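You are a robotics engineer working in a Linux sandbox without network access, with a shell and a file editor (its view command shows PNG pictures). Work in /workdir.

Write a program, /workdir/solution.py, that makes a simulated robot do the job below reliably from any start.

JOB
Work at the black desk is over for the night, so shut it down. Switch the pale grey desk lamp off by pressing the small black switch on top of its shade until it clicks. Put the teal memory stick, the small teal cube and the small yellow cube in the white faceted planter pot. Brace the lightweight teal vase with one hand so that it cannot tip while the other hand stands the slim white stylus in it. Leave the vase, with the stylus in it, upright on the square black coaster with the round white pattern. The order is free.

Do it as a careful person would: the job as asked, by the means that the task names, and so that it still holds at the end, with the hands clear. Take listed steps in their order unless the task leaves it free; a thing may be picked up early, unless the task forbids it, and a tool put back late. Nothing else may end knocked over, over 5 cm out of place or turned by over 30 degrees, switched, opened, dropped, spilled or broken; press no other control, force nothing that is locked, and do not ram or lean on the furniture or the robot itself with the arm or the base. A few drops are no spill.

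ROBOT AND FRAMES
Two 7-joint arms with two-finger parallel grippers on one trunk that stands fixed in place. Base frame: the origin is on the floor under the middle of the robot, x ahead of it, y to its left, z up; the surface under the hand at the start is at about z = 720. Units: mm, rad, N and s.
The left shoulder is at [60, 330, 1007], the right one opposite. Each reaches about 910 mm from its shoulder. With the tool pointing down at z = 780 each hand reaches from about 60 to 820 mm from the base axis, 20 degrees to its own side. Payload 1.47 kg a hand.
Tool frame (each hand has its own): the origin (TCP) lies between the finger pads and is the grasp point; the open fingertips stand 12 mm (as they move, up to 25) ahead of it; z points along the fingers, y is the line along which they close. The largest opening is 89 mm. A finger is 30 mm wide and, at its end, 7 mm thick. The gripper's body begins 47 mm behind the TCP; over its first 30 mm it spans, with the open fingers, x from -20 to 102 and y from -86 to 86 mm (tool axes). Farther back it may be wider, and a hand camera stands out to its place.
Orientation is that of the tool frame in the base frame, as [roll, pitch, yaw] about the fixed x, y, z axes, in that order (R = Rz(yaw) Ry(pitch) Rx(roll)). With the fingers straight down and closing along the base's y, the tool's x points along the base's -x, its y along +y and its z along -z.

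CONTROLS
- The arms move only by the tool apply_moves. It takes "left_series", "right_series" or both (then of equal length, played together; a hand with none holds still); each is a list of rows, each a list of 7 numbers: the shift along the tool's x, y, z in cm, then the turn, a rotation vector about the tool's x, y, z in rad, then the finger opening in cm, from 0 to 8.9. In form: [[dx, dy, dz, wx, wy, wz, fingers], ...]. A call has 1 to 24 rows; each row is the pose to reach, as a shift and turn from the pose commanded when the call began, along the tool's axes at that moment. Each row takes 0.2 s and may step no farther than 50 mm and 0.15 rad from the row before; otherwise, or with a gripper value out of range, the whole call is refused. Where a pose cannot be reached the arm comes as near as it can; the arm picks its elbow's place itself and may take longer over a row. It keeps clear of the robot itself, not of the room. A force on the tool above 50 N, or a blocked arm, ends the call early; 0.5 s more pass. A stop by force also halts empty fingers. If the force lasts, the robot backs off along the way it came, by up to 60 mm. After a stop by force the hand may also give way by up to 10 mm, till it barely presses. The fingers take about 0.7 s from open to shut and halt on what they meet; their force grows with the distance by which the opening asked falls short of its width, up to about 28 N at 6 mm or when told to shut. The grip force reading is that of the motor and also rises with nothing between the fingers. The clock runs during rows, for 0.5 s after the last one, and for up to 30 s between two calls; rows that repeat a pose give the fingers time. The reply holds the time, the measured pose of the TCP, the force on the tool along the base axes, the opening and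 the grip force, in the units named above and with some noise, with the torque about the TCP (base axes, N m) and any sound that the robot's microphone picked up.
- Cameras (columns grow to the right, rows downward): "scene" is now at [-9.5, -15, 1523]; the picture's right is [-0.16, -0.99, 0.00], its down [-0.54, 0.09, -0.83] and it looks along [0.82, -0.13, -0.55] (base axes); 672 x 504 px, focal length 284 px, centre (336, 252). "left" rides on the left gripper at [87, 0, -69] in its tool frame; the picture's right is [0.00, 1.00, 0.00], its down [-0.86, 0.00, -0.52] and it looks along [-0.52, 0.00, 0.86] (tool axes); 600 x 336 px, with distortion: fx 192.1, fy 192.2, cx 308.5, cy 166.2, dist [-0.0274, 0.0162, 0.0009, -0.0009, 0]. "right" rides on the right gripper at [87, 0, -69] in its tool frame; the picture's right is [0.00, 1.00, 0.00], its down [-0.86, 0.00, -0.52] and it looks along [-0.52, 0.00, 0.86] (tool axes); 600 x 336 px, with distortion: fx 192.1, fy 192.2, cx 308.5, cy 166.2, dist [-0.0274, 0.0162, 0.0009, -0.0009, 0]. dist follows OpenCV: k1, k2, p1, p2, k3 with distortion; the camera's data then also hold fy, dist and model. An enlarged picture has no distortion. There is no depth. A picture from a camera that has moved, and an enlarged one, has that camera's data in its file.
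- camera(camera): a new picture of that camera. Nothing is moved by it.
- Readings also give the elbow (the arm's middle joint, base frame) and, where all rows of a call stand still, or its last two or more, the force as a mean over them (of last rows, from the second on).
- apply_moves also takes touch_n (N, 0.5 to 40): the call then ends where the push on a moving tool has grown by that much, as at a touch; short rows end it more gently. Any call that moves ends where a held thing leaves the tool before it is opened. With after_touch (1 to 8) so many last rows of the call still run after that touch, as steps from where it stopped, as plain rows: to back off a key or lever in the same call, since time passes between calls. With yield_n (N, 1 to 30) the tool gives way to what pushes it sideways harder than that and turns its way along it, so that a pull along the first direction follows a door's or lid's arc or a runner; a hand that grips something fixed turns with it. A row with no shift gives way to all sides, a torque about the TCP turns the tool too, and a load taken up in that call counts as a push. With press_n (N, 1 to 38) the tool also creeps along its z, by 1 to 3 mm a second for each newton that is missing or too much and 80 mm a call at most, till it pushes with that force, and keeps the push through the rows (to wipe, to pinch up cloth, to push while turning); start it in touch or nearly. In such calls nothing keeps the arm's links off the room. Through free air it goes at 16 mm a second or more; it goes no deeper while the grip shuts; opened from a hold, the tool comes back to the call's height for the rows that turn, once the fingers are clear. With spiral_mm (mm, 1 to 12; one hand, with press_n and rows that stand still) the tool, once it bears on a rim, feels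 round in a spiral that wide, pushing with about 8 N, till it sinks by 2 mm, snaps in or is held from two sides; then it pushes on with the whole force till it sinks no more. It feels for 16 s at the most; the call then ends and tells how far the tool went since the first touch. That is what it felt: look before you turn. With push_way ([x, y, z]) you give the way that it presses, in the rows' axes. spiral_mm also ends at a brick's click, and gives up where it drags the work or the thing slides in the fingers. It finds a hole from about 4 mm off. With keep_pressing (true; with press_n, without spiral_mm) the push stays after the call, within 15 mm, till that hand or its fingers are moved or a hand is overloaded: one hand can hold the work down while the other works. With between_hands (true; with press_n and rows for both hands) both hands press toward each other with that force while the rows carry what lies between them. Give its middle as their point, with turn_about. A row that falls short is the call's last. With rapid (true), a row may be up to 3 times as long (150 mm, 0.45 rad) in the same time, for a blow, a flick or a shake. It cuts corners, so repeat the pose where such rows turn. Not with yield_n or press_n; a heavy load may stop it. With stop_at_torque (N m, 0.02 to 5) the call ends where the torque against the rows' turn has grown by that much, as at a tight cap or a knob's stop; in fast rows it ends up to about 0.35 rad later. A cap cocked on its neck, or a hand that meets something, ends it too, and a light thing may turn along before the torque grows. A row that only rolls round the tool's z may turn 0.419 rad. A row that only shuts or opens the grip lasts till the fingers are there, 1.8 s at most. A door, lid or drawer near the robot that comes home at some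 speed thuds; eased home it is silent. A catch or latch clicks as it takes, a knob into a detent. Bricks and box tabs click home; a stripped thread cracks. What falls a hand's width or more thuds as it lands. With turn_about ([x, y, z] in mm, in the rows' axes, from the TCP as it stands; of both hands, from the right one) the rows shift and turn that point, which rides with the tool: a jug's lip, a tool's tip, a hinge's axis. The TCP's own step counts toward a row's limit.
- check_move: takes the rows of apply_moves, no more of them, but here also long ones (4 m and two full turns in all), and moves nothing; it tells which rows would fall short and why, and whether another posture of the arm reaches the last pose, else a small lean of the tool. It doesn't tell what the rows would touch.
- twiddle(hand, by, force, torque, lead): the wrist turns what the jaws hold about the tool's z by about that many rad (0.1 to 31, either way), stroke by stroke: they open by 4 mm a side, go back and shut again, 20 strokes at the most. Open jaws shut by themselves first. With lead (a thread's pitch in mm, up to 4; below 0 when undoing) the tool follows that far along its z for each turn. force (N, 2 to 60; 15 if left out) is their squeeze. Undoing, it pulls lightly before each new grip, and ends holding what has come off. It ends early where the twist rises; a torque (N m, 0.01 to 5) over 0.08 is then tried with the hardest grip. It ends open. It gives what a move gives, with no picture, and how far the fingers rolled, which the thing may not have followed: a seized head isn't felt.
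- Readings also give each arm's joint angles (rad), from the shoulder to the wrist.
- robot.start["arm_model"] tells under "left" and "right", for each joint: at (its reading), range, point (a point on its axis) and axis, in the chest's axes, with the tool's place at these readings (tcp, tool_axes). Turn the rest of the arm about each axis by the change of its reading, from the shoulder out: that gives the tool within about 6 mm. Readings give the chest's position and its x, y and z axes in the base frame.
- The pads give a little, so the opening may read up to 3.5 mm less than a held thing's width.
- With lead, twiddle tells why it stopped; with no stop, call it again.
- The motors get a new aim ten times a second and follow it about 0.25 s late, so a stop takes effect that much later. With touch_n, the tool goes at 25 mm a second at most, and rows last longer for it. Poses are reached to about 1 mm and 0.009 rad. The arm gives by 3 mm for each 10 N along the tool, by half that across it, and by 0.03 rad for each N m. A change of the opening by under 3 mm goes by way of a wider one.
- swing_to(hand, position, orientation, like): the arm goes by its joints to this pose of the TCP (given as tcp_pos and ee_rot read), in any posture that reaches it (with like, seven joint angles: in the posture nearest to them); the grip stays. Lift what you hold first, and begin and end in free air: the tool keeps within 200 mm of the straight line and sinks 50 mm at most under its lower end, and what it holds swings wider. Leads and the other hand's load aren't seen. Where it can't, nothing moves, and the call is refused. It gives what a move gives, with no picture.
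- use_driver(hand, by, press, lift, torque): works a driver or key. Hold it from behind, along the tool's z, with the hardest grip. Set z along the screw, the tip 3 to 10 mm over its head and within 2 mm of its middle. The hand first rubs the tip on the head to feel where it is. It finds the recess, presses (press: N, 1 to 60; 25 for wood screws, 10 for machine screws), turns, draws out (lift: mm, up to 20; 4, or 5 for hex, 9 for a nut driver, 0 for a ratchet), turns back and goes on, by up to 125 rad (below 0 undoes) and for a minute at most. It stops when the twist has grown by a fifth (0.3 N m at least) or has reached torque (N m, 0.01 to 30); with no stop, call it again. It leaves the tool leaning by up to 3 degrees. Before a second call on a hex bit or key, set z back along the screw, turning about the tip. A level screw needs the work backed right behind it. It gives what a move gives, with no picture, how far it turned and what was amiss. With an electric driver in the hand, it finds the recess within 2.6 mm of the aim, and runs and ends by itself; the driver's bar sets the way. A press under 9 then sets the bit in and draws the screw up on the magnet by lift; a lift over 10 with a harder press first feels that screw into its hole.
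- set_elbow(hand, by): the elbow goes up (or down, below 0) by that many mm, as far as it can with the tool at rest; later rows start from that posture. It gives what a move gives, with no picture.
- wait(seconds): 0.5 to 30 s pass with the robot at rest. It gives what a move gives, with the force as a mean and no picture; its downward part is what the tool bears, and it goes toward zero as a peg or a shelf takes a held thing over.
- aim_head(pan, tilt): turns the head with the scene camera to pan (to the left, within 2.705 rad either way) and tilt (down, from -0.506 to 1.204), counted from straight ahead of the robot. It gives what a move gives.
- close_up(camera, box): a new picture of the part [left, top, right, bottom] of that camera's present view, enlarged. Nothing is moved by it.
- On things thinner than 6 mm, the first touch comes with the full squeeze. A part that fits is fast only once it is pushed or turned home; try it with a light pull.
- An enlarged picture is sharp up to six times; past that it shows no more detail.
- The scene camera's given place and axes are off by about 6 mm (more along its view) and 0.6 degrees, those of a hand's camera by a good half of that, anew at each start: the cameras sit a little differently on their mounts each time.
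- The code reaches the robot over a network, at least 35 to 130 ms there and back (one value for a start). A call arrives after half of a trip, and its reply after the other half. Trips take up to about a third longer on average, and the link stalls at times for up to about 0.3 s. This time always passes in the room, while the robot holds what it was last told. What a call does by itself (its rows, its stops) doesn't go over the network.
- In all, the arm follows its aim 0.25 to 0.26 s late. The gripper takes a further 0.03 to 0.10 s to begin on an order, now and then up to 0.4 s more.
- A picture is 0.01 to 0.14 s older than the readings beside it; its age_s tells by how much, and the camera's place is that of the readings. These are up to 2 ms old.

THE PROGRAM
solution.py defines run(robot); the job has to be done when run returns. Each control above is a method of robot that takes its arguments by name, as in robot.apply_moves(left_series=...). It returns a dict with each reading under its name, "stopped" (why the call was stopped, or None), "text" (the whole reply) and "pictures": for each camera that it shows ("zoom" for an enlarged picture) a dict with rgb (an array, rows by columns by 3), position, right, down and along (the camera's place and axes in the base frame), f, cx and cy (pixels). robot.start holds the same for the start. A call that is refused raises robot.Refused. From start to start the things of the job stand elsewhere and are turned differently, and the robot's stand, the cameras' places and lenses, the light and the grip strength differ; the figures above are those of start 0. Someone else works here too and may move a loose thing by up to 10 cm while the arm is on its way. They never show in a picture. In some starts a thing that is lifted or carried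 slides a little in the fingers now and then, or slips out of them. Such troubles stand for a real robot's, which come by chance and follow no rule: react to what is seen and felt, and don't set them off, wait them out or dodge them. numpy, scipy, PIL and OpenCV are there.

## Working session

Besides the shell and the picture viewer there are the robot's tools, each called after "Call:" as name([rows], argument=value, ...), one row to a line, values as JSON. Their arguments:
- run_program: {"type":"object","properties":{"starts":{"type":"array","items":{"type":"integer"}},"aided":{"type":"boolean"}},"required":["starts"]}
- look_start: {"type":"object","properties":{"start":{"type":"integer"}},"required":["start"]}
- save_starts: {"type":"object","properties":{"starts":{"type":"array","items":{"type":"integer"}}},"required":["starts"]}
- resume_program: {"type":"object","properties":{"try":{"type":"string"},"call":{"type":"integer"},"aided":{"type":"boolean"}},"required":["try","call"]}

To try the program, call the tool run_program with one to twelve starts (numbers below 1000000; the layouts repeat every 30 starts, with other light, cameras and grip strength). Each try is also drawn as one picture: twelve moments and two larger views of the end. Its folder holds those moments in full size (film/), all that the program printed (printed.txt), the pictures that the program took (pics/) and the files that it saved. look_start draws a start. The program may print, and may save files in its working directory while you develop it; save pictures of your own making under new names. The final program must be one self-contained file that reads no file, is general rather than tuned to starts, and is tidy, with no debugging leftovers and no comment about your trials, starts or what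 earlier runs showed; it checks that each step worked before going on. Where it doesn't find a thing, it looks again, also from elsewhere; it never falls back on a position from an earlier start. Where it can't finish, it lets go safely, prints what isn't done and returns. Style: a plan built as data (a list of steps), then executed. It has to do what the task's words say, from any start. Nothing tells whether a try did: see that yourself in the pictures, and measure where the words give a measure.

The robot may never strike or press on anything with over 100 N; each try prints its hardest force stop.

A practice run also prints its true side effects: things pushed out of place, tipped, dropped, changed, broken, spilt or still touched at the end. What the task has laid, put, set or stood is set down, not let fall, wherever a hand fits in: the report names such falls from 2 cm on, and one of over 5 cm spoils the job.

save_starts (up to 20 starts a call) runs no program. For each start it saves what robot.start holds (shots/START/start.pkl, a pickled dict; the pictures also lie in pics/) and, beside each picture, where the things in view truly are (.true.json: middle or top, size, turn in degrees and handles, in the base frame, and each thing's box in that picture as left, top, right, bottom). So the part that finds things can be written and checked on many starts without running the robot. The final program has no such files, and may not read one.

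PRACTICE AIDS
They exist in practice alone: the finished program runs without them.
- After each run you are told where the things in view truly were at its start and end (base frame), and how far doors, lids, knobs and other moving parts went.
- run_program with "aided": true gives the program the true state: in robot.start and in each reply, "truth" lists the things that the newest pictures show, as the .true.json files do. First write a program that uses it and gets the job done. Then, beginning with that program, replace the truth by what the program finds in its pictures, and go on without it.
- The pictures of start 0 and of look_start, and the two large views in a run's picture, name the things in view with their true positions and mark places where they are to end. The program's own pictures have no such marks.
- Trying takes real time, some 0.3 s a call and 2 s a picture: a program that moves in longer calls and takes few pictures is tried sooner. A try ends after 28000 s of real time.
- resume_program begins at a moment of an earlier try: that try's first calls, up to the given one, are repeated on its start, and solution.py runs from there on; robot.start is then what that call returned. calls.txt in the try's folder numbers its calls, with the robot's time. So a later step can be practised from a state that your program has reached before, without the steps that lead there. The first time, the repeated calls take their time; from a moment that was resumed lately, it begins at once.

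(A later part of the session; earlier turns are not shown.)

```bash
cd /workdir && cat src/45_finding.py src/50_body.py src/55_watcher.py
```

```text
# ---------------------------------------------------------------- how things look

def corners(x, y, z):
    return np.array(list(itertools.product(x, y, z)), float)


def hoops(profile, sides=20):
    """The corners of a turned shape, from its (height, radius) pairs."""
    return np.array([r * heading(2 * math.pi * k / sides) + z * UP for z, r in profile for k in range(sides)])


def rounded(half_x, half_y, radius, z):
    return (corners((radius - half_x, half_x - radius), (radius - half_y, half_y - radius), (z,))[:, None]
            + hoops([(0, radius)], 12)).reshape(-1, 3)


# A mark is the outline of some corners: a patch of its tint, a hole in it, or a thin line of it.
Mark = namedtuple("Mark", "form tint corners weight", defaults=[1.0])
# A blob is a thing's rough plan at some level: what lies within `half` of a stroke or, with a radius, of a ring.
Blob = namedtuple("Blob", "level stroke radius half")
# `turns` are the yaws to try, `slack` how far the blob may lie from the thing, and `least` the match that counts
# as found. `guises` holds the marks for each way that the thing may lie.
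Look = namedtuple("Look", "blob turns slack least guises")

CUBE = corners((-11, 11), (-11, 11), (0, CUBE_EDGE))
VASE = hoops(VASE_PROFILE)
PLANTER = hoops([(0, 28.5), (33, 44), (PLANTER_HEIGHT, 38.8)], 7)
STYLUS = hoops([(-STYLUS_HALF, 1), (15 - STYLUS_HALF, STYLUS_RADIUS), (STYLUS_HALF, STYLUS_RADIUS)], 8)[:, ::-1]
STICK_GUISES = [[Mark("patch", "teal", corners((-26.5 * end, 14.2 * end), *body)),
                 Mark("patch", "white", corners((14.2 * end, 26.5 * end), *plug), 0.4)]
                for body, plug in ((((-9.2, 9.2), (2, 5)), ((-5.5, 5.5), (2, 6))), (((-4, 4), (2, 17)), ((-2, 2), (3, 15))))
                for end in (1, -1)]
VASE_MOUTH = Mark("hole", "light", hoops([(VASE_HEIGHT, 12.7)]), 0.5)
LOOKS = {
    "planter": Look(Blob(PLANTER_HEIGHT, 0, 35, 3), range(0, 50, 10), 6, 0.55, [[
        Mark("patch", "white", PLANTER), Mark("line", "white", hoops([(PLANTER_HEIGHT, 36.8)], 7))]]),
    "vase": Look(Blob(50, 0, 0, 42), (0,), 12, 0.5, [[Mark("patch", "teal", VASE), VASE_MOUTH]]),
    "coaster": Look(Blob(COASTER_HEIGHT, 0, 28, 1.5), range(0, 90, 3), 3, 0.45, [[
        Mark("line", "white", hoops([(COASTER_HEIGHT, 27.9)], 32)),
        Mark("line", "white", rounded(42.6, 42.6, 6.5, COASTER_HEIGHT))]]),
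    "teal cube": Look(Blob(11, 0, 0, 10), range(0, 90, 15), 5, 0.6, [[Mark("patch", "teal", CUBE)]]),
    "yellow cube": Look(Blob(11, 0, 0, 10), range(0, 90, 15), 5, 0.5, [[Mark("patch", "yellow", CUBE)]]),
    "memory stick": Look(Blob(4, 12, 0, 7), (-10, 0, 10), 8, 0.6, STICK_GUISES),
    "stylus": Look(Blob(4, 78, 0, 3.5), (-1, 0, 1), 4, 0.7,
                   [[Mark("patch", "white", STYLUS * (end, 1, 1) + STYLUS_RADIUS * UP)] for end in (1, -1)]),
    "mouse pad": Look(Blob(2, 28, 0, 85), (-10, 0, 10), 25, 0.45, [[Mark("patch", "orange", rounded(122.5, 95, 12, 2))]]),
}


# ---------------------------------------------------------------- finding things

COMPASS = np.array([heading(angle)[:2] for angle in np.radians(np.arange(1, 360, 7.5))])


def outlines(pixels, count=64):
    """Points spread evenly round the hull of each set of pixels (n, m, 2), and the outward normals there."""
    rows = np.arange(len(pixels))[:, None]
    hull = pixels[rows, (pixels @ COMPASS.T).argmax(1)]
    hull = np.concatenate([hull, hull[:, :1]], axis=1)
    along = np.cumsum(np.linalg.norm(np.diff(hull, axis=1, prepend=hull[:, :1]), axis=2) + 1e-6, axis=1)
    along = (along / along[:, -1:] + 2 * rows).ravel()
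    points, ahead = (np.stack([np.interp((np.arange(count) + share) / count + 2 * rows, along, hull[..., k].ravel())
                               for k in (0, 1)], axis=-1) for share in (0.49, 0.51))
    return points, unit(ahead - points + 1e-12)[..., ::-1] * (1, -1)


def match(view, marks, frames, reach=1.5):
    """How well the marks fit the picture, up to 1, at each of the frames; `reach` is the fit's slack in pixels."""
    total = 0.0
    for form, tint, points, weight in marks:
        on, outward = outlines(view.pixels(points @ frames[:, :3, :3].transpose(0, 2, 1) + frames[:, None, :3, 3]))
        layer, step = view.tint(tint, reach / 2), outward * (reach + (form == "line"))
        inner, outer = view.read(layer, on - step), view.read(layer, on + step)
        if form == "line":
            contrast = 1.5 * (view.read(layer, on) - np.maximum(inner, outer) / 2 - (inner + outer) / 4)
        else:
            contrast = inner - outer if form == "patch" else outer - inner
        seen = np.mean(np.isfinite(contrast), axis=1)
        total += weight * np.nansum(np.tanh(contrast), axis=1) / contrast.shape[1] / np.maximum(0.3 + 0.7 * seen, 0.6)
    return total / sum(mark.weight for mark in marks)


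def settle(view, marks, frames_at, guesses, steps, slack):
    """Slides the marks from the best of the guesses to where they fit best; gives the match and the settings.

    frames_at turns rows of settings into frames; `steps` are the settings' changes for about a millimetre."""
    guesses = np.array(guesses, float)
    moves = np.array(list(itertools.product(*[(0, -step, step) if step else (0,) for step in steps])))
    scale = view.scale(frames_at(guesses)[0, :3, 3])
    stride = slack / 2
    tries = (guesses[:, None] + stride * moves).reshape(-1, len(steps))
    for _ in range(40):
        reach = max(round(stride * scale * 1.5) / 1.5, 1.5)
        scores = match(view, marks, frames_at(tries), reach)
        if scores.argmax() == 0:
            if stride < 0.3:
                break
            stride /= 2
        tries = tries[scores.argmax()] + stride * moves
    return scores.max(), tries[0]


def standing_frames(settings):
    """Frames on the desk from rows of x, y and yaw."""
    frames = np.tile(np.eye(4), (len(settings), 1, 1))
    frames[:, :3, :3] = Rotation.from_rotvec(settings[:, 2:] * UP).as_matrix()
    frames[:, :3, 3] = settings * (1, 1, 0) + DESK_Z * UP
    return frames


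def blob_places(view, look, middle, radius, allowed, count=4):
    """The likeliest places (x, y, yaw) of a thing within so far of `middle`, by its rough plan."""
    level, stroke, ring, half = look.blob
    cell, rim = max(half / 5, 1.5), max(half / 2, 4)
    extent = math.ceil((stroke + ring + half + 1.5 * rim) / cell)
    offsets = np.arange(-extent - radius // cell, extent + radius // cell + 1) * cell
    plan = at_height(middle, DESK_Z + level) + np.stack(np.meshgrid(offsets, offsets, [0], indexing="ij"), axis=-1)[:, :, 0]
    layer = view.read(view.tint(look.guises[0][0].tint), view.pixels(plan))
    if np.isnan(layer).all():
        return []
    layer = np.nan_to_num(layer, nan=np.nanpercentile(layer, 30)).astype(np.float32)
    u, v = np.mgrid[-extent:extent + 1, -extent:extent + 1] * cell
    yaws = np.arange(0, math.pi, min(half / stroke, 0.26)) if stroke else [0.0]
    responses = []
    for yaw in yaws:
        along, across = u * math.cos(yaw) + v * math.sin(yaw), v * math.cos(yaw) - u * math.sin(yaw)
        off = np.abs(np.hypot(np.maximum(np.abs(along) - stroke, 0), across) - ring)
        inner, outer = off <= half, np.abs(off - half - rim) <= rim / 2
        responses.append(cv2.filter2D(layer, -1, (inner / inner.sum() - outer / outer.sum()).astype(np.float32)))
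    best = np.max(responses, axis=0)[extent:-extent, extent:-extent]
    i, j = np.nonzero(best == ndimage.maximum_filter(best, size=int((half + 10) / cell) * 2 + 1))
    order = np.argsort(-best[i, j])[:60]
    i, j = i[order] + extent, j[order] + extent
    good = allowed(plan[i, j])
    return [(*plan[a, b, :2], yaws[np.argmax([one[a, b] for one in responses])]) for a, b in zip(i[good], j[good])][:count]


def fit_thing(view, name, place):
    """Fits a thing's marks near a rough place (x, y, yaw); gives the match and the thing."""
    look = LOOKS[name]
    guesses = [np.add(place, (0, 0, radians(turn))) for turn in look.turns]
    steps = (1, 1, (len(look.turns) > 1) / np.abs(look.guises[0][-1].corners[:, 0]).max())
    score, (x, y, yaw) = max((settle(view, marks, standing_frames, guesses, steps, look.slack) for marks in look.guises),
                             key=lambda fit: fit[0])
    return score, Thing(name, (x, y, DESK_Z), yaw)


def find_thing(view, name, middle, radius, allowed):
    """The best fit of a thing within so far of `middle`, at places that are allowed; gives the match and the thing."""
    fits = [fit_thing(view, name, place) for place in blob_places(view, LOOKS[name], middle, radius, allowed)]
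    return max(fits, key=lambda fit: fit[0], default=(0.0, None))


# ---------------------------------------------------------------- moving

TRAVEL_OPENING = 40.0
OTHER = {"left": "right", "right": "left"}


class Body:
    """The robot with its newest readings, and motions that keep clear of what is known of the room."""

    def __init__(self, robot):
        self.robot, self.readings = robot, dict(robot.start)
        self.arms = {hand: Arm(hand, robot.start) for hand in ("left", "right")}
        self.openings = {hand: WIDE_OPEN for hand in self.arms}
        self.loads = {hand: None for hand in self.arms}
        self.desk_frame = np.eye(4)
        self.things, self.stowed = {}, set()

    def call(self, name, **arguments):
        try:
            reply = getattr(self.robot, name)(**arguments)
        except self.robot.Refused as refusal:
            raise Setback(f"{name} was refused: {refusal}") from refusal
        self.readings.update(reply)
        return reply

    def tool(self, hand):
        rotation = Rotation.from_euler("xyz", self.readings[hand + "_ee_rot"]).as_matrix()
        return pose(rotation, self.readings[hand + "_tcp_pos"])

    def joints(self, hand):
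        return np.array(self.readings[hand + "_joint angles"])

    def width(self, hand):
        return self.readings[hand + "_opening"]

    def in_room(self, solids):
        return [solid.moved(self.desk_frame) for solid in solids]

    def obstacles(self, without=()):
        solids = TRUNK + self.in_room(solid for name, solid in FURNITURE.items() if name not in without)
        solids += [solid for name, thing in self.things.items() if name not in without for solid in thing.solids()]
        if "stylus" in self.stowed and "vase" not in without:
            solids.append(STYLUS_IN_VASE.moved(self.things["vase"].frame))
        return solids

    def space(self, hand, opening=None, without=(), other_at=None):
        """The hand's surroundings, less the named things; the other arm stands as now, or at all of other_at."""
        other = OTHER[hand]
        postures = [self.joints(other)] if other_at is None else other_at
        balls = [self.arms[other].balls(posture[None], self.width(other), None if k else self.loads[other])
                 for k, posture in enumerate(postures)]
        other_balls = np.vstack([middles[0] for middles, _ in balls]), np.concatenate([radii for _, radii in balls])
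        return Space(self.arms[hand], opening or max(self.width(hand), self.openings[hand]), self.loads[hand],
                     DESK_TOP.moved(self.desk_frame), self.obstacles(without), self.in_room(HANGING_LEAD), other_balls)

    def fits(self, hand, space, way):
        """Whether the arm, from the posture that it has now, can follow the way."""
        return space.rate(self.joints(hand)[None], np.array([[self.tool(hand), *way[1:]]]))[0][0] > LEAST_GAP - 6

    def reach(self, hand, ways, costs=0.0, work=None):
        """Chooses one of the tool ways, goes to its first pose, and gives its index.

        The ways are judged in the space `work`, the route there among all that is known."""
        if self.openings[hand] > TRAVEL_OPENING + 10:
            self.grip(hand, TRAVEL_OPENING)
        ways, costs, work = np.array(ways), np.zeros(len(ways)) + costs, work or self.space(hand)
        options = work.rank(self.joints(hand), ways, costs)
        if not options:
            raise NoRoom(f"the {hand} arm has no room for it")
        for _ in range(4):
            now = self.joints(hand)
            route = Router(self.space(hand).excuse(now), work, ways, costs, options).search(now)
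            if route is None:
                break
            if all(self.follow(hand, leg) for leg in route.legs[:-1]):
                self.follow(hand, route.legs[-1])
                if self.fits(hand, work, ways[route.index]):
                    return route.index
        raise NoRoom(f"the {hand} arm finds no free way")

    def follow(self, hand, leg):
        """Goes one leg of a route, and tells whether the arm has come to stand as foreseen."""
        if leg.poses is None:
            self.call("swing_to", hand=hand, position=list(self.readings[hand + "_tcp_pos"]),
                      orientation=list(self.readings[hand + "_ee_rot"]), like=leg.posture.tolist())
        else:
            self.move(hand, *leg.poses)
        return np.abs(self.joints(hand) - leg.posture).max() < 0.25

    def play(self, hand, poses, **options):
        """One row for each pose, in as few calls as may be; ends at the first stop."""
        for k in range(0, len(poses), 24):
            back = np.linalg.inv(self.tool(hand))
            rows = [[*(step[:3, 3] / 10).tolist(), *Rotation.from_matrix(step[:3, :3]).as_rotvec().tolist(),
                     self.openings[hand] / 10] for step in back @ np.array(poses[k:k + 24])]
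            reply = self.call("apply_moves", **{hand + "_series": rows}, **options)
            if reply["stopped"]:
                break
        return reply

    def glide(self, hand, *goals, pace=40.0, **options):
        """Moves evenly through the goals, at most `pace` mm a row, and gives the reply."""
        keys = [self.tool(hand), *goals]
        lengths = [max(distance / pace, angle / 0.13, 1e-6) for distance, angle in map(span, keys, keys[1:])]
        marks = np.concatenate([[0], np.cumsum(lengths)])
        rows = np.interp(np.linspace(0, marks[-1], math.ceil(marks[-1]) + 1)[1:], marks, np.arange(len(keys)))
        legs = np.minimum(rows.astype(int), len(goals) - 1)
        return self.play(hand, [blend(keys[k], keys[k + 1], [r - k])[0] for k, r in zip(legs, rows)], **options)

    def move(self, hand, *goals, pace=40.0):
        """A glide that has to arrive."""
        reply = self.glide(hand, *goals, pace=pace)
        distance, angle = span(self.tool(hand), goals[-1])
        if reply["stopped"] or distance > 8 or angle > 0.06:
            raise Setback(f"the {hand} hand did not arrive: {reply['stopped']}")

    def grip(self, hand, opening):
        self.openings[hand] = float(np.clip(opening, 0, WIDE_OPEN))
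        self.play(hand, [self.tool(hand)])
        return self.width(hand)


# ---------------------------------------------------------------- looking

Hold = namedtuple("Hold", "name frame least")


class Watcher(Body):
    def __init__(self, robot):
        super().__init__(robot)
        self.held = {hand: None for hand in self.arms}
        self.head = View(robot.start["pictures"]["scene"])
        self.lamp_off = False
```

```bash
cd /workdir && cat src/60_skills.py
```

```text
# ---------------------------------------------------------------- handling

# How a small thing is pinched: the width between the fingers, how high their tips stay, how far from the
# thing's middle, how the hand is turned to the thing, and the leans to choose from (degrees, best first).
Pinch = namedtuple("Pinch", "width above aside turn leans")
PINCHES = {
    "teal cube": Pinch(CUBE_EDGE, 10.0, 0.0, 0, (0, -12, 12, -24, 24, -36, 36)),
    "yellow cube": Pinch(CUBE_EDGE, 10.0, 0.0, 0, (0, -12, 12, -24, 24, -36, 36)),
    "memory stick": Pinch(18.0, 0.0, 0.0, 0, (0, -10, 10, -20, 20)),
    "stylus": Pinch(2 * STYLUS_RADIUS, 0.0, 61.0, 0, (-12, 0, -20)),
}
# Pinches that only serve to bring a thing out of a tight spot.
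MAKESHIFT_PINCHES = {
    "memory stick": Pinch(53.0, 0.0, 0.0, 90, (0, -12, 12, -24, 24, -36, 36)),
    "stylus": Pinch(2 * STYLUS_RADIUS, 0.0, 0.0, 0, (0, -15, 15, -30, 30, -45, 45)),
}
PAD_HALF = 15.0
CARRY_GRIP, BRACE_GRIP, CARRY_HEIGHT = 66.0, 92.0, 18.0
FACINGS = np.radians(np.arange(-180, 180, 20))
VASE_SKIN = np.array([r * heading(a) + z * UP for z, r in VASE_PROFILE for a in FACINGS])
Team = namedtuple("Team", "cost foot left way")


def way_to_vase(tool):
    """The open fingers come in where the vase is slim, and then sink round its belly."""
    high = shifted(tool, 22 * UP)
    return [backed(high, 70), high, tool]


def best_of_each(options, now=None):
    """The best option for each way, best first; postures far from `now` count as a little worse."""
    if now is not None:
        options = [option._replace(cost=option.cost + 0.25 * effort(option.postures[0], now)) for option in options]
    best = {}
    for option in sorted(options, key=lambda option: option.cost):
        best.setdefault(option.index, option)
    return list(best.values())


class Worker(Watcher):
    """The handling that the job is made of. Anything that goes amiss raises Setback."""

    def approach(self, hand, name, plan, space, opening=None):
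        """Goes to the start of the best way to a thing, and looks at the thing again from there.

        plan(thing) gives the ways and their costs, space() where to judge them. Gives the way, fitted to the look."""
        for _ in range(5):
            before = self.things[name]
            ways, costs = plan(before)
            planned = np.array(ways[self.reach(hand, ways, costs, space())])
            if opening:
                self.grip(hand, opening)
            way = self.spot(hand, name).change_since(before) @ planned
            distance, angle = span(planned[1], way[1])
            if distance < 3 and angle < 0.06 or distance < 18 and angle < 0.25 and self.fits(hand, space(), way):
                return way
        raise Setback(f"the {name} is never where it was last seen")

    def feel_to(self, hand, goal, pace=2.5):
        """Creeps towards the goal and stops at a touch; tells whether it touched."""
        stopped = self.glide(hand, goal, pace=pace, touch_n=3.0)["stopped"]
        self.check_hold(hand)
        return bool(stopped)

    def take(self, hand, name, least, most):
        """Shuts the fingers on a thing whose width has to lie between least and most."""
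        if not least < self.grip(hand, 0) < most:
            raise Setback(f"the {hand} fingers missed the {name}")
        frame = np.linalg.inv(self.tool(hand)) @ self.things[name].frame
        frame[1, 3] = 0.0
        self.held[hand] = Hold(name, frame, 0.6 * least)

    def check_hold(self, hand):
        if self.held[hand] and self.width(hand) < self.held[hand].least:
            raise Setback(f"the {self.held[hand].name} slipped out of the {hand} hand")

    def let_go(self, hand, spare):
        self.grip(hand, self.width(hand) + spare)
        self.held[hand] = self.loads[hand] = None

    def draw_back(self, hand, by=70.0):
        """Takes the open hand back the way its fingers point, or as near to that as there is room for."""
        tool, space = self.tool(hand), self.space(hand, without=self.things)
        goals = [shifted(backed(tool, share * by), up * UP) for share in (1, 0.7, 0.4) for up in (15, 0, 30)]
        ways = np.array([blend(tool, goal, (0, 0.5, 1)) for goal in goals])
        gap, strain, _ = space.rate(np.tile(self.joints(hand), (len(ways), 1)), ways)
        self.glide(hand, goals[np.argmin(tightness(gap, strain) + 0.3 * np.arange(len(ways)))], pace=15)

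    def park(self, hand):
        """Takes the hand up and out of the head's view of the work."""
        side, work = (1 if hand == "left" else -1), self.space(hand, TRAVEL_OPENING)
        work.soft += [rod(self.head.position, point, 5) for point in carry(self.desk_frame, WORK_AREA)]
        if work.clearance(self.joints(hand)[None])[0] < 25 or self.tool(hand)[2, 3] < 1000:
            self.reach(hand, [[grasp(np.array([x, side * y, z]), facing, lean)]
                              for x, y, z in ((330, 330, 1230), (330, 330, 1050), (200, 500, 1280), (150, 650, 1280))
                              for facing in FACINGS[::2] for lean in (-0.6, 0.0, 0.6)], work=work)

    def park_left(self):
        try:
            self.park("left")
        except NoRoom:
            self.park("right")
            self.park("left")

    def take_stock(self):
        """Clears the head's view and finds where everything is now."""
        self.park_left()
        self.park("right")
        self.survey()

    def need(self, *names):
        """Makes sure that the things' places are known: by the head's camera, else by the right hand's."""
        missing = lambda: [name for name in names if name not in self.things and name not in self.stowed]
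        if missing():
            self.take_stock()
        for point in carry(self.desk_frame, SEARCH_POINTS):
            if not missing():
                return
            with contextlib.suppress(NoRoom):
                self.reach("right", [[grasp(point, facing, lean, 170)] for facing in FACINGS for lean in (-0.3, 0, 0.4, 0.8)])
                self.scan("right", missing())
        if missing():
            raise Setback("not to be found: " + ", ".join(missing()))

    def recover(self):
        """After a setback: puts down what the hands hold, takes them clear, and looks afresh."""
        for hand in ("right", "left"):
            hold = self.held[hand]
            if hold and self.width(hand) > hold.least and hand == "right":
                self.put_vase_aside() if hold.name == "vase" else self.put_aside()
            elif self.tool(hand)[2, 3] < DESK_Z + 200:
                self.let_go(hand, 8 if self.tool(hand)[2, 2] < -0.75 else WIDE_OPEN)
                self.draw_back(hand)
            self.held[hand] = self.loads[hand] = None
        self.take_stock()

    # ---- the lamp

    def switch_lamp_off(self):
        switch, axis = self.find_switch(), self.desk_frame[:3, :3] @ SWITCH_AXIS
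        ways = []
        for facing in math.atan2(axis[1], axis[0]) + np.radians([-40, -30, -20, -10, 0, 10]):
            along = unit(heading(facing) - axis * (heading(facing) @ axis))
            axes = np.column_stack([-axis, np.cross(axis, along), along]) @ about((0, 1, 0), radians(-4))
            on_it = pose(axes, switch - axes @ (-PAD_HALF, 0, 16))
            ways.append([shifted(on_it, -30 * axis), shifted(on_it, -7 * axis), shifted(on_it, 9 * axis)])
        clear, near, deep = ways[self.reach("right", ways, work=self.space("right", 1.0, without=["lamp cap"]))]
        self.grip("right", 0)
        before = self.lamp_glow()
        self.move("right", near, pace=10)
        for force in (2.5, 2.0, 2.0):
            reply = self.glide("right", deep, pace=0.8, touch_n=force)
            if "click" in reply["text"] or not reply["stopped"]:
                break
        self.glide("right", shifted(self.tool("right"), -10 * axis), pace=3)
        self.move("right", clear, pace=10)
        if self.lamp_glow() > 0.88 * before:
            raise Setback("the lamp's light has not gone out")
        self.lamp_off = True

    def find_switch(self):
        """Sights the switch with the right hand's camera from two sides."""
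        guess, sightings = carry(self.desk_frame, SWITCH_PLACE), []
        ahead = math.atan2(self.desk_frame[1, 0], self.desk_frame[0, 0])
        for facing, distance in ((-15, 120), (35, 85), (10, 100), (-25, 85)):
            ways = [[grasp(guess, ahead + radians(facing + turn), radians(lean), distance)]
                    for turn in (-8, 0, 8) for lean in (75, 85, 95)]
            self.reach("right", ways)
            sightings += self.sight_switch(guess)
            switch = meeting_point(sightings)
            if switch is not None:
                self.align_desk(switch)
                return switch
        raise Setback("the lamp's switch is not to be seen")

    # ---- small things

    def finger_room(self, name, width, tool):
        """The widest fair opening for pinching a thing at this pose, and the gap that it leaves to its neighbours."""
        near = [solid for other, thing in self.things.items() if other != name for solid in thing.solids()]
        for spare in (18, 13, 9, 6):
            balls = finger_balls(width + spare)
            gap = (gap_to(near, carry(tool, balls[:, :3])) - balls[:, 3]).min()
            if gap > 2:
                break
        return width + spare, gap

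    def pinch_ways(self, thing, pinch):
        sides, ways, costs = KINDS[thing.name].sides, [], []
        for side, lean in itertools.product(range(sides), np.radians(pinch.leans)):
            facing = thing.yaw + radians(pinch.turn) + side * 2 * math.pi / sides
            tip = thing.foot + pinch.aside * heading(facing) + UP * (pinch.above + PAD_HALF * abs(math.sin(lean)))
            tool = grasp(tip, facing, lean, tip_reach(pinch.width))
            opening, gap = self.finger_room(thing.name, pinch.width, tool)
            bump = gap_to(self.in_room(UNEVEN), tip) < 18 and not pinch.above
            ways.append([backed(tool, 75), backed(tool, 30), tool, shifted(tool, 35 * UP)])
            costs.append(5 * abs(lean - radians(pinch.leans[0])) + (pinch.width + 18 - opening) / 8
                         + max(2 - gap, 0) + 1.5 * bump)
        return ways, costs

    def pinch_space(self, pinch, without=()):
        flat = [name for name in self.things if name not in ("planter", "vase")]
        return self.space("right", pinch.width + 14, without=[*flat, *without])

    def pick(self, name, pinch):
        """Pinches a small thing with the right hand and lifts it."""
        self.openings["right"] = min(pinch.width + 18, TRAVEL_OPENING)
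        _, above, tool, lifted = self.approach("right", name, lambda thing: self.pinch_ways(thing, pinch),
                                               lambda: self.pinch_space(pinch))
        self.openings["right"], _ = self.finger_room(name, pinch.width, tool)
        self.move("right", above, backed(tool, 16), pace=15)
        if self.feel_to("right", tool if pinch.above else shifted(tool, -2 * UP)):
            if self.tool("right")[2, 3] > tool[2, 3] + 11 - pinch.above / 2:
                raise Setback(f"the fingers came down on something beside the {name}")
            self.glide("right", shifted(self.tool("right"), 1.2 * UP))
        self.take("right", name, pinch.width - 4.5, pinch.width + min(0.45 * pinch.width, 8))
        solid = KINDS[name].solids[0].moved(self.held["right"].frame)
        reach = solid.rotation[:, 0] * (solid.half[0] - solid.half[1])
        self.loads["right"] = beads(solid.half[1] + 1, solid.middle - reach, solid.middle + reach)
        del self.things[name]
        self.move("right", lifted, pace=12)
        self.check_hold("right")

    def fetch(self, name):
        """Picks a small thing up properly, first bringing it into the open if there is no room for that."""
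        try:
            self.pick(name, PINCHES[name])
        except NoRoom:
            if name not in MAKESHIFT_PINCHES:
                raise
            self.pick(name, MAKESHIFT_PINCHES[name])
            self.put_aside()
            self.pick(name, PINCHES[name])

    def free_spots(self, radius, without=()):
        """Even places on the desk, near the robot, with so much room round them."""
        spots = carry(self.desk_frame, [(x, y, DESK_Z) for x in range(55, 270, 35) for y in range(75, 400, 35)])
        return spots[(gap_to(self.obstacles(without), spots) > radius) & (gap_to(self.in_room(UNEVEN), spots) > 36)]

    def put_aside(self):
        """Lays the small thing that the right hand holds on a free part of the desk."""
        name, frame, _ = self.held["right"]
        if name == "stylus" and self.tool("right")[2, 2] > -0.75:
            self.glide("right", at_level(self.tool("right"), DESK_Z + VASE_HEIGHT + 175), pace=15)
        ends = np.array([(-1, 0, 0), (0, 0, 0), (1, 0, 0)]) * KINDS[name].solids[0].half[0]
        places, costs = [], []
        for spot, yaw in itertools.product(self.free_spots(35), FACINGS[::2]):
            place = Thing(name, spot, yaw)
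            room = gap_to(self.obstacles(), carry(place.frame, ends)).min()
            if room > 30 and carry(np.linalg.inv(self.desk_frame) @ place.frame, ends)[:, :2].min() > 30:
                places.append(place)
                costs.append(max(110 - room, 0) / 25)
        if not places:
            raise NoRoom(f"there is no free place for the {name}")
        order = np.argsort(costs)[:120]
        tools = [places[k].frame @ np.linalg.inv(frame) for k in order]
        ways = [[shifted(tool, 45 * UP), shifted(tool, 2 * UP), backed(tool, 60)] for tool in tools]
        k = self.reach("right", ways, np.array(costs)[order], self.space("right", self.width("right") + 14))
        self.move("right", shifted(tools[k], 25 * UP), pace=15)
        self.feel_to("right", shifted(tools[k], -3 * UP))
        self.things[name] = places[order[k]]
        self.let_go("right", 12)
        self.move("right", backed(self.tool("right"), 60), pace=15)

    def planter_ways(self, planter):
        """The held thing's ways into the planter: from a look at it, over the mouth, down as far as fingers go."""
        hold, ways, costs = self.held["right"], [], []
        middle = carry(hold.frame, KINDS[hold.name].solids[0].middle)
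        held_lean = math.asin(hold.frame[0, 2])
        for facing, lean in itertools.product(FACINGS, np.radians([0, -7, 7, -14, 14, -22, 22])):
            axes, depth = tool_axes(facing, lean), 45 - 30 * abs(lean)
            inside = pose(axes, planter.foot + UP * (PLANTER_HEIGHT - 6) - axes @ (middle[0], 0, tip_reach(20)))
            over = backed(inside, 28 + 25 * abs(lean))
            ways.append([shifted(over, 14 * UP - 30 * heading(facing)), over, backed(inside, 6 - depth)])
            costs.append(6 * abs(lean) + 2 * abs(lean - held_lean))
        return ways, costs

    def stow(self, name):
        """Puts a small thing in the planter."""
        self.need(name, "planter", "vase")
        self.fetch(name)
        space = lambda: self.space("right", self.width("right") + 8, without=["planter"])
        for _ in range(3):
            view, over, deep = self.approach("right", "planter", self.planter_ways, space)
            shift = -self.slide_in_hand() * over[:3, 0]
            self.move("right", shifted(over, shift), pace=15)
            self.feel_to("right", shifted(deep, shift), pace=2.8)
            top = carry(self.tool("right") @ self.held["right"].frame, 2 * KINDS[name].solids[0].middle)
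            if top[2] < DESK_Z + PLANTER_HEIGHT + 2:
                break
            self.move("right", over, pace=10)
        else:
            raise Setback(f"the {name} does not go into the planter")
        self.let_go("right", 7)
        self.move("right", shifted(over, shift), backed(over, 8), view, pace=12)
        self.stowed.add(name)
        if not self.seen_in_planter(name):
            raise Setback(f"the {name} is not to be seen in the planter")

    # ---- the vase

    def vase_paths(self, start, goal):
        """The two best paths for the vase's foot, low over the desk and round whatever stands there, with costs."""
        solids, soft = self.obstacles(without=["vase"]), self.in_room(HANGING_LEAD)
        shares, paths = np.linspace(0, 1, 7)[:, None], []
        across = np.cross(UP, goal - start) / max(apart(goal, start), 1)
        for bow, height in itertools.product((0, -35, 35, -70, 70, -110, 110), (CARRY_HEIGHT, 35, 80)):
            path = start + shares * (goal - start) + bow * across * 4 * shares * (1 - shares) + UP * height
            skin = (path[1:-1, None] + VASE_SKIN).reshape(-1, 3)
            gap = min(gap_to(solids, skin).min() + 8, softened(gap_to(soft, skin).min() - 10))
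            inside = carry(np.linalg.inv(self.desk_frame), path[1:-1])[:, :2].min()
            paths.append((tightness(gap) + abs(bow) / 100 + height / 25 + max(35 - inside, 0) / 10, path))
        return sorted(paths, key=lambda path: path[0])[:2]

    def vase_space(self):
        return self.space("right", WIDE_OPEN, without=["vase"])

    def carry_ways(self, vase, goal):
        """Whole ways to take the vase, carry it upright to the goal and leave it there."""
        grips, ends = list(itertools.product(FACINGS, np.radians((54, 66, 80)))), []
        for foot in (vase.foot, goal):
            ways = [way_to_vase(grasp(foot + UP * CARRY_GRIP, facing, lean, 3)) for facing, lean in grips]
            ends.append(best_of_each(self.vase_space().rank(self.joints("right"), ways)))
        pairs = [(a.cost + b.cost + 0.6 * abs(turn), grips[a.index], turn) for a, b in itertools.product(*ends)
                 for turn in [wrapped(grips[b.index][0] - grips[a.index][0])] if grips[a.index][1] == grips[b.index][1]]
        pairs = sorted(pairs, key=lambda pair: pair[0])[:50]
        ways, costs = [], []
        for (cost, path), (_, (facing, lean), turn) in itertools.product(self.vase_paths(vase.foot, goal), pairs):
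            facings = facing + turn * np.r_[0, np.linspace(0, 1, len(path)), 1]
            tools = [grasp(foot + UP * CARRY_GRIP, f, lean, 3) for foot, f in zip([vase.foot, *path, goal], facings)]
            ways.append([*way_to_vase(tools[0]), *tools[1:-1], *way_to_vase(tools[-1])[::-1]])
            costs.append(cost + 0.3 * abs(turn) + 1.0 * (lean < radians(60)))
        if not ways:
            raise NoRoom("the right arm has no room to carry the vase")
        return ways, costs

    def carry_vase(self, goal, onto=None):
        """Carries the vase with the right hand to the goal, which is looked at on the way if it is a thing."""
        _, high, tool, *path, down, _, _ = self.approach(
            "right", "vase", lambda vase: self.carry_ways(vase, goal), self.vase_space, WIDE_OPEN)
        self.move("right", backed(high, 45), high, pace=14)
        self.move("right", tool, pace=6)
        self.take("right", "vase", 72, 87)
        foot = self.held["right"].frame[:3, 3]
        self.bear_vase(path[:1], pace=8)
        if onto:
            far = max(sum(apart(carry(step, foot), goal) > 105 for step in path), 1)
            self.bear_vase(path[1:far])
            path, seen = path[far - 1:], self.spot("right", onto).foot
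            if apart(seen, goal) > 20:
                raise Setback(f"the {onto} is not where it was")
            goal = at_height(seen, goal[2])
        miss = at_height(goal - carry(down, foot), 0)
        self.bear_vase([shifted(step, miss * (k + 1) / len(path)) for k, step in enumerate(path)])
        self.set_vase_down(shifted(down, miss))

    def bear_vase(self, steps, pace=22.0):
        """Moves with the vase in hand, and makes sure on the way that it has not sunk in the fingers."""
        for k in range(0, len(steps), 3):
            self.move("right", *steps[k:k + 3], pace=pace)
            if self.width("right") < 76:
                raise Setback("the vase slides in the fingers")

    def set_vase_down(self, tool):
        """Lowers the vase at this tool pose till it stands, lets go and draws back."""
        self.feel_to("right", shifted(tool, -6 * UP), pace=2.0)
        foot = (self.tool("right") @ self.held["right"].frame)[:3, 3]
        self.things["vase"] = Thing("vase", at_height(foot, DESK_Z))
        self.let_go("right", WIDE_OPEN)
        clear, high, _ = way_to_vase(self.tool("right"))
        self.glide("right", high, clear, pace=10)

    def put_vase_aside(self):
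        """Sets the vase down on the nearest free piece of desk that the hand can go straight to."""
        tool = self.tool("right")
        foot = at_height((tool @ self.held["right"].frame)[:3, 3], DESK_Z)
        spots = foot + np.array([r * heading(a) for r in (0, 15, 30, 50, 75, 100) for a in FACINGS[::2]])
        room = gap_to(self.obstacles(without=["vase"]), spots)
        inside = carry(np.linalg.inv(self.desk_frame), spots)[:, :2].min(1)
        ways = np.array([[tool, shifted(tool, (spot - foot) / 2), shifted(tool, spot - foot)] for spot in spots])
        gap, _, _ = self.vase_space().rate(np.tile(self.joints("right"), (len(ways), 1)), ways)
        k = np.argmin(np.linalg.norm(spots - foot, axis=1) + 5 * np.maximum(45 - np.minimum(room, inside), 0)
                      + 10 * np.maximum(4 - gap, 0))
        self.glide("right", ways[k, -1], pace=15)
        self.set_vase_down(at_level(ways[k, -1], DESK_Z + CARRY_GRIP))

    def put_vase_on_coaster(self):
        self.need("vase", "coaster")
        self.carry_vase(at_height(self.things["coaster"].foot, DESK_Z + COASTER_HEIGHT), onto="coaster")
        self.spot("right", "vase")
        if not self.vase_on_coaster():
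            raise Setback("the vase does not stand on the middle of the coaster")

    def vase_on_coaster(self):
        return {"vase", "coaster"} <= set(self.things) and apart(self.things["vase"].foot, self.things["coaster"].foot) < 18

    # ---- the stylus

    def brace_ways(self, foot):
        tools = [grasp(foot + UP * BRACE_GRIP, facing, lean, 3)
                 for facing in np.radians(np.arange(-120, 20, 20)) for lean in np.radians([78, 88])]
        return [[backed(tool, 75), tool] for tool in tools]

    def standing_ways(self, foot, lean, tip):
        """Ways to lower a stylus, whose tip is at `tip` in the tool frame, from over the vase to its floor."""
        ways = []
        for facing in FACINGS:
            axes = tool_axes(facing, lean)
            down = pose(axes, foot + 3 * UP - axes @ tip)
            ways.append([shifted(down, UP * (VASE_HEIGHT + 25)), shifted(down, UP * 70), backed(down, 30), down])
        return ways

    def standing_space(self, left_at=None):
        space = self.space("right", 30.0, without=["vase", "stylus"], other_at=left_at)
        space.load = None
        return space

    def teams(self, feet, costs, lean, tip):
        """Ways for the left hand to brace the vase at one of the places while the right lowers the stylus.

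        Gives them best first, one for each way of the right hand; the left camera sees how the stylus hangs."""
        ways = {"left": np.array([self.brace_ways(foot) for foot in feet]),
                "right": np.array([self.standing_ways(foot, lean, tip) for foot in feet])}
        spaces = {"left": self.space("left", WIDE_OPEN, ["vase", "stylus"], [self.arms["right"].home]),
                  "right": self.standing_space([self.arms["left"].home])}
        options = [best_of_each(spaces[hand].rank(self.joints(hand), np.concatenate(ways[hand])), self.joints(hand))
                   for hand in ("left", "right")]
        pairs, teams = [], {}
        for left, right in itertools.product(*options):
            (place, i), (right_place, j) = divmod(left.index, ways["left"].shape[1]), divmod(right.index, len(FACINGS))
            way = ways["right"][right_place, j]
            if place == right_place and abs(way[0, :3, 1] @ ways["left"][place, i, 0, :3, 2]) > 0.55:
                pairs.append((Team(costs[place] + left.cost + right.cost, feet[place], left, way), right))
        for team, right in sorted(pairs, key=lambda pair: pair[0].cost)[:200]:
            gap = ball_gaps(*self.arms["left"].balls(team.left.postures[[0, 1, 1, 1]], WIDE_OPEN),
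                            *self.arms["right"].balls(right.postures, 30.0)).min()
            team = team._replace(cost=team.cost + tightness(gap))
            if gap > LEAST_GAP and (right.index not in teams or team.cost < teams[right.index].cost):
                teams[right.index] = team
        if not teams:
            raise NoRoom("the hands have no room to work together at the vase")
        return sorted(teams.values(), key=lambda team: team.cost)

    def bring_vase_to_hand(self):
        """Moves the vase, unless both hands can work well where it stands and it leaves room to take the stylus."""
        here, pinch = self.things["vase"].foot, PINCHES["stylus"]
        feet = np.vstack([here, self.free_spots(62, without=["vase"])])
        costs = np.array([3.0 * (apart(foot, here) > 0) + apart(foot, here) / 300 for foot in feet])
        picks = best_of_each(self.pinch_space(pinch, ["vase"]).rank(
            self.joints("right"), *self.pinch_ways(self.things["stylus"], pinch)))
        if picks:
            middles, radii = self.arms["right"].balls(np.array([pick.postures[2] for pick in picks]), TRAVEL_OPENING)
            for k, foot in enumerate(feet):
                gaps = (gap_to(Thing("vase", foot).solids(), middles) - radii).min(1)
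                costs[k] += min(np.min([pick.cost - picks[0].cost for pick in picks] + tightness(gaps - 8)), 8)
        lean = radians(pinch.leans[0])
        tip = tool_axes(0, lean).T @ (-STYLUS_HALF - pinch.aside, 0, 0) + (0, 0, tip_reach(pinch.width))
        teams = self.teams(feet, costs, math.pi / 2 + lean, tip)
        for foot in list(dict.fromkeys(tuple(team.foot) for team in teams))[:4]:
            if apart(foot, here) == 0:
                return
            with contextlib.suppress(NoRoom):
                return self.carry_vase(np.array(foot))
        raise NoRoom("the vase cannot be brought to where both hands reach it")

    def hold_stylus_over_vase(self, lean, tip):
        """Brings the stylus over the vase in a posture that leaves the left hand room; gives the way down."""
        for team in self.teams([self.things["vase"].foot], [0.0], lean, tip)[:4]:
            with contextlib.suppress(NoRoom):
                self.reach("right", [team.way], work=self.standing_space(team.left.postures))
                return team.way
        raise NoRoom("the right arm cannot bring the stylus over the vase")

    def brace_vase(self, way):
        """Takes hold of the vase with the left hand, clear of the right arm on its way down."""
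        postures = self.standing_space().rate(self.joints("right")[None], np.array([way]))[2][0]

        def plan(vase):
            ways = self.brace_ways(vase.foot)
            return ways, [20 * max(0.55 - abs(way[0, :3, 1] @ start[:3, 2]), 0) for start, _ in ways]

        _, brace = self.approach("left", "vase", plan, lambda: self.space("left", WIDE_OPEN, ["vase"], postures), WIDE_OPEN)
        self.move("left", backed(brace, 50), brace, pace=14)
        self.take("left", "vase", 50, 82)

    def stand_stylus(self):
        """Stands the stylus in the vase with the right hand while the left braces the vase."""
        self.need("stylus", "vase")
        self.bring_vase_to_hand()
        self.fetch("stylus")
        frame = self.held["right"].frame
        down = frame[:3, 0] * -np.sign(frame[0, 0])
        tip, lean = carry(frame, STYLUS_RADIUS * UP) + STYLUS_HALF * down, math.acos(down[2])
        way = self.hold_stylus_over_vase(lean, tip)
        self.brace_vase(way)
        if apart(self.things["vase"].foot, carry(way[0], tip)) > 22:
            ways = self.standing_ways(self.things["vase"].foot, lean, tip)
            costs = [20 * max(0.55 - abs(way[0][:3, 1] @ self.tool("left")[:3, 2]), 0) for way in ways]
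            self.reach("right", ways, costs, self.standing_space())
        self.lower_stylus(tip, down)
        self.let_go("right", 20)
        self.stowed.add("stylus")
        self.glide("right", backed(self.tool("right"), 45), pace=12)
        self.let_go("left", WIDE_OPEN)
        self.glide("left", backed(self.tool("left"), 75), pace=15)
        if not self.seen_in_vase("left"):
            raise Setback("the stylus is not to be seen in the vase")
        self.park_left()

    def lower_stylus(self, tip, down):
        """Aims the stylus at the vase's mouth by the left camera, and lowers it to the vase's floor."""
        for _ in range(4):
            self.check_hold("right")
            mouth, tip, down = self.sight_stylus(tip, down)
            tool = self.tool("right")
            over = shifted(tool, mouth + 14 * UP - carry(tool, tip))
            self.move("right", over, pace=8)
            if apart(carry(tool, tip), mouth) > 12:
                continue
            if not self.feel_to("right", shifted(over, -34 * UP), pace=3.0):
                break
            self.move("right", shifted(over, 12 * UP), pace=8)
        else:
            raise Setback("the stylus does not find the vase's mouth")
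        floor = shifted(over, -UP * (VASE_HEIGHT + 14))
        if not self.feel_to("right", shifted(floor, 14 * UP), pace=5.0):
            self.feel_to("right", shifted(floor, -2 * UP), pace=1.5)
```

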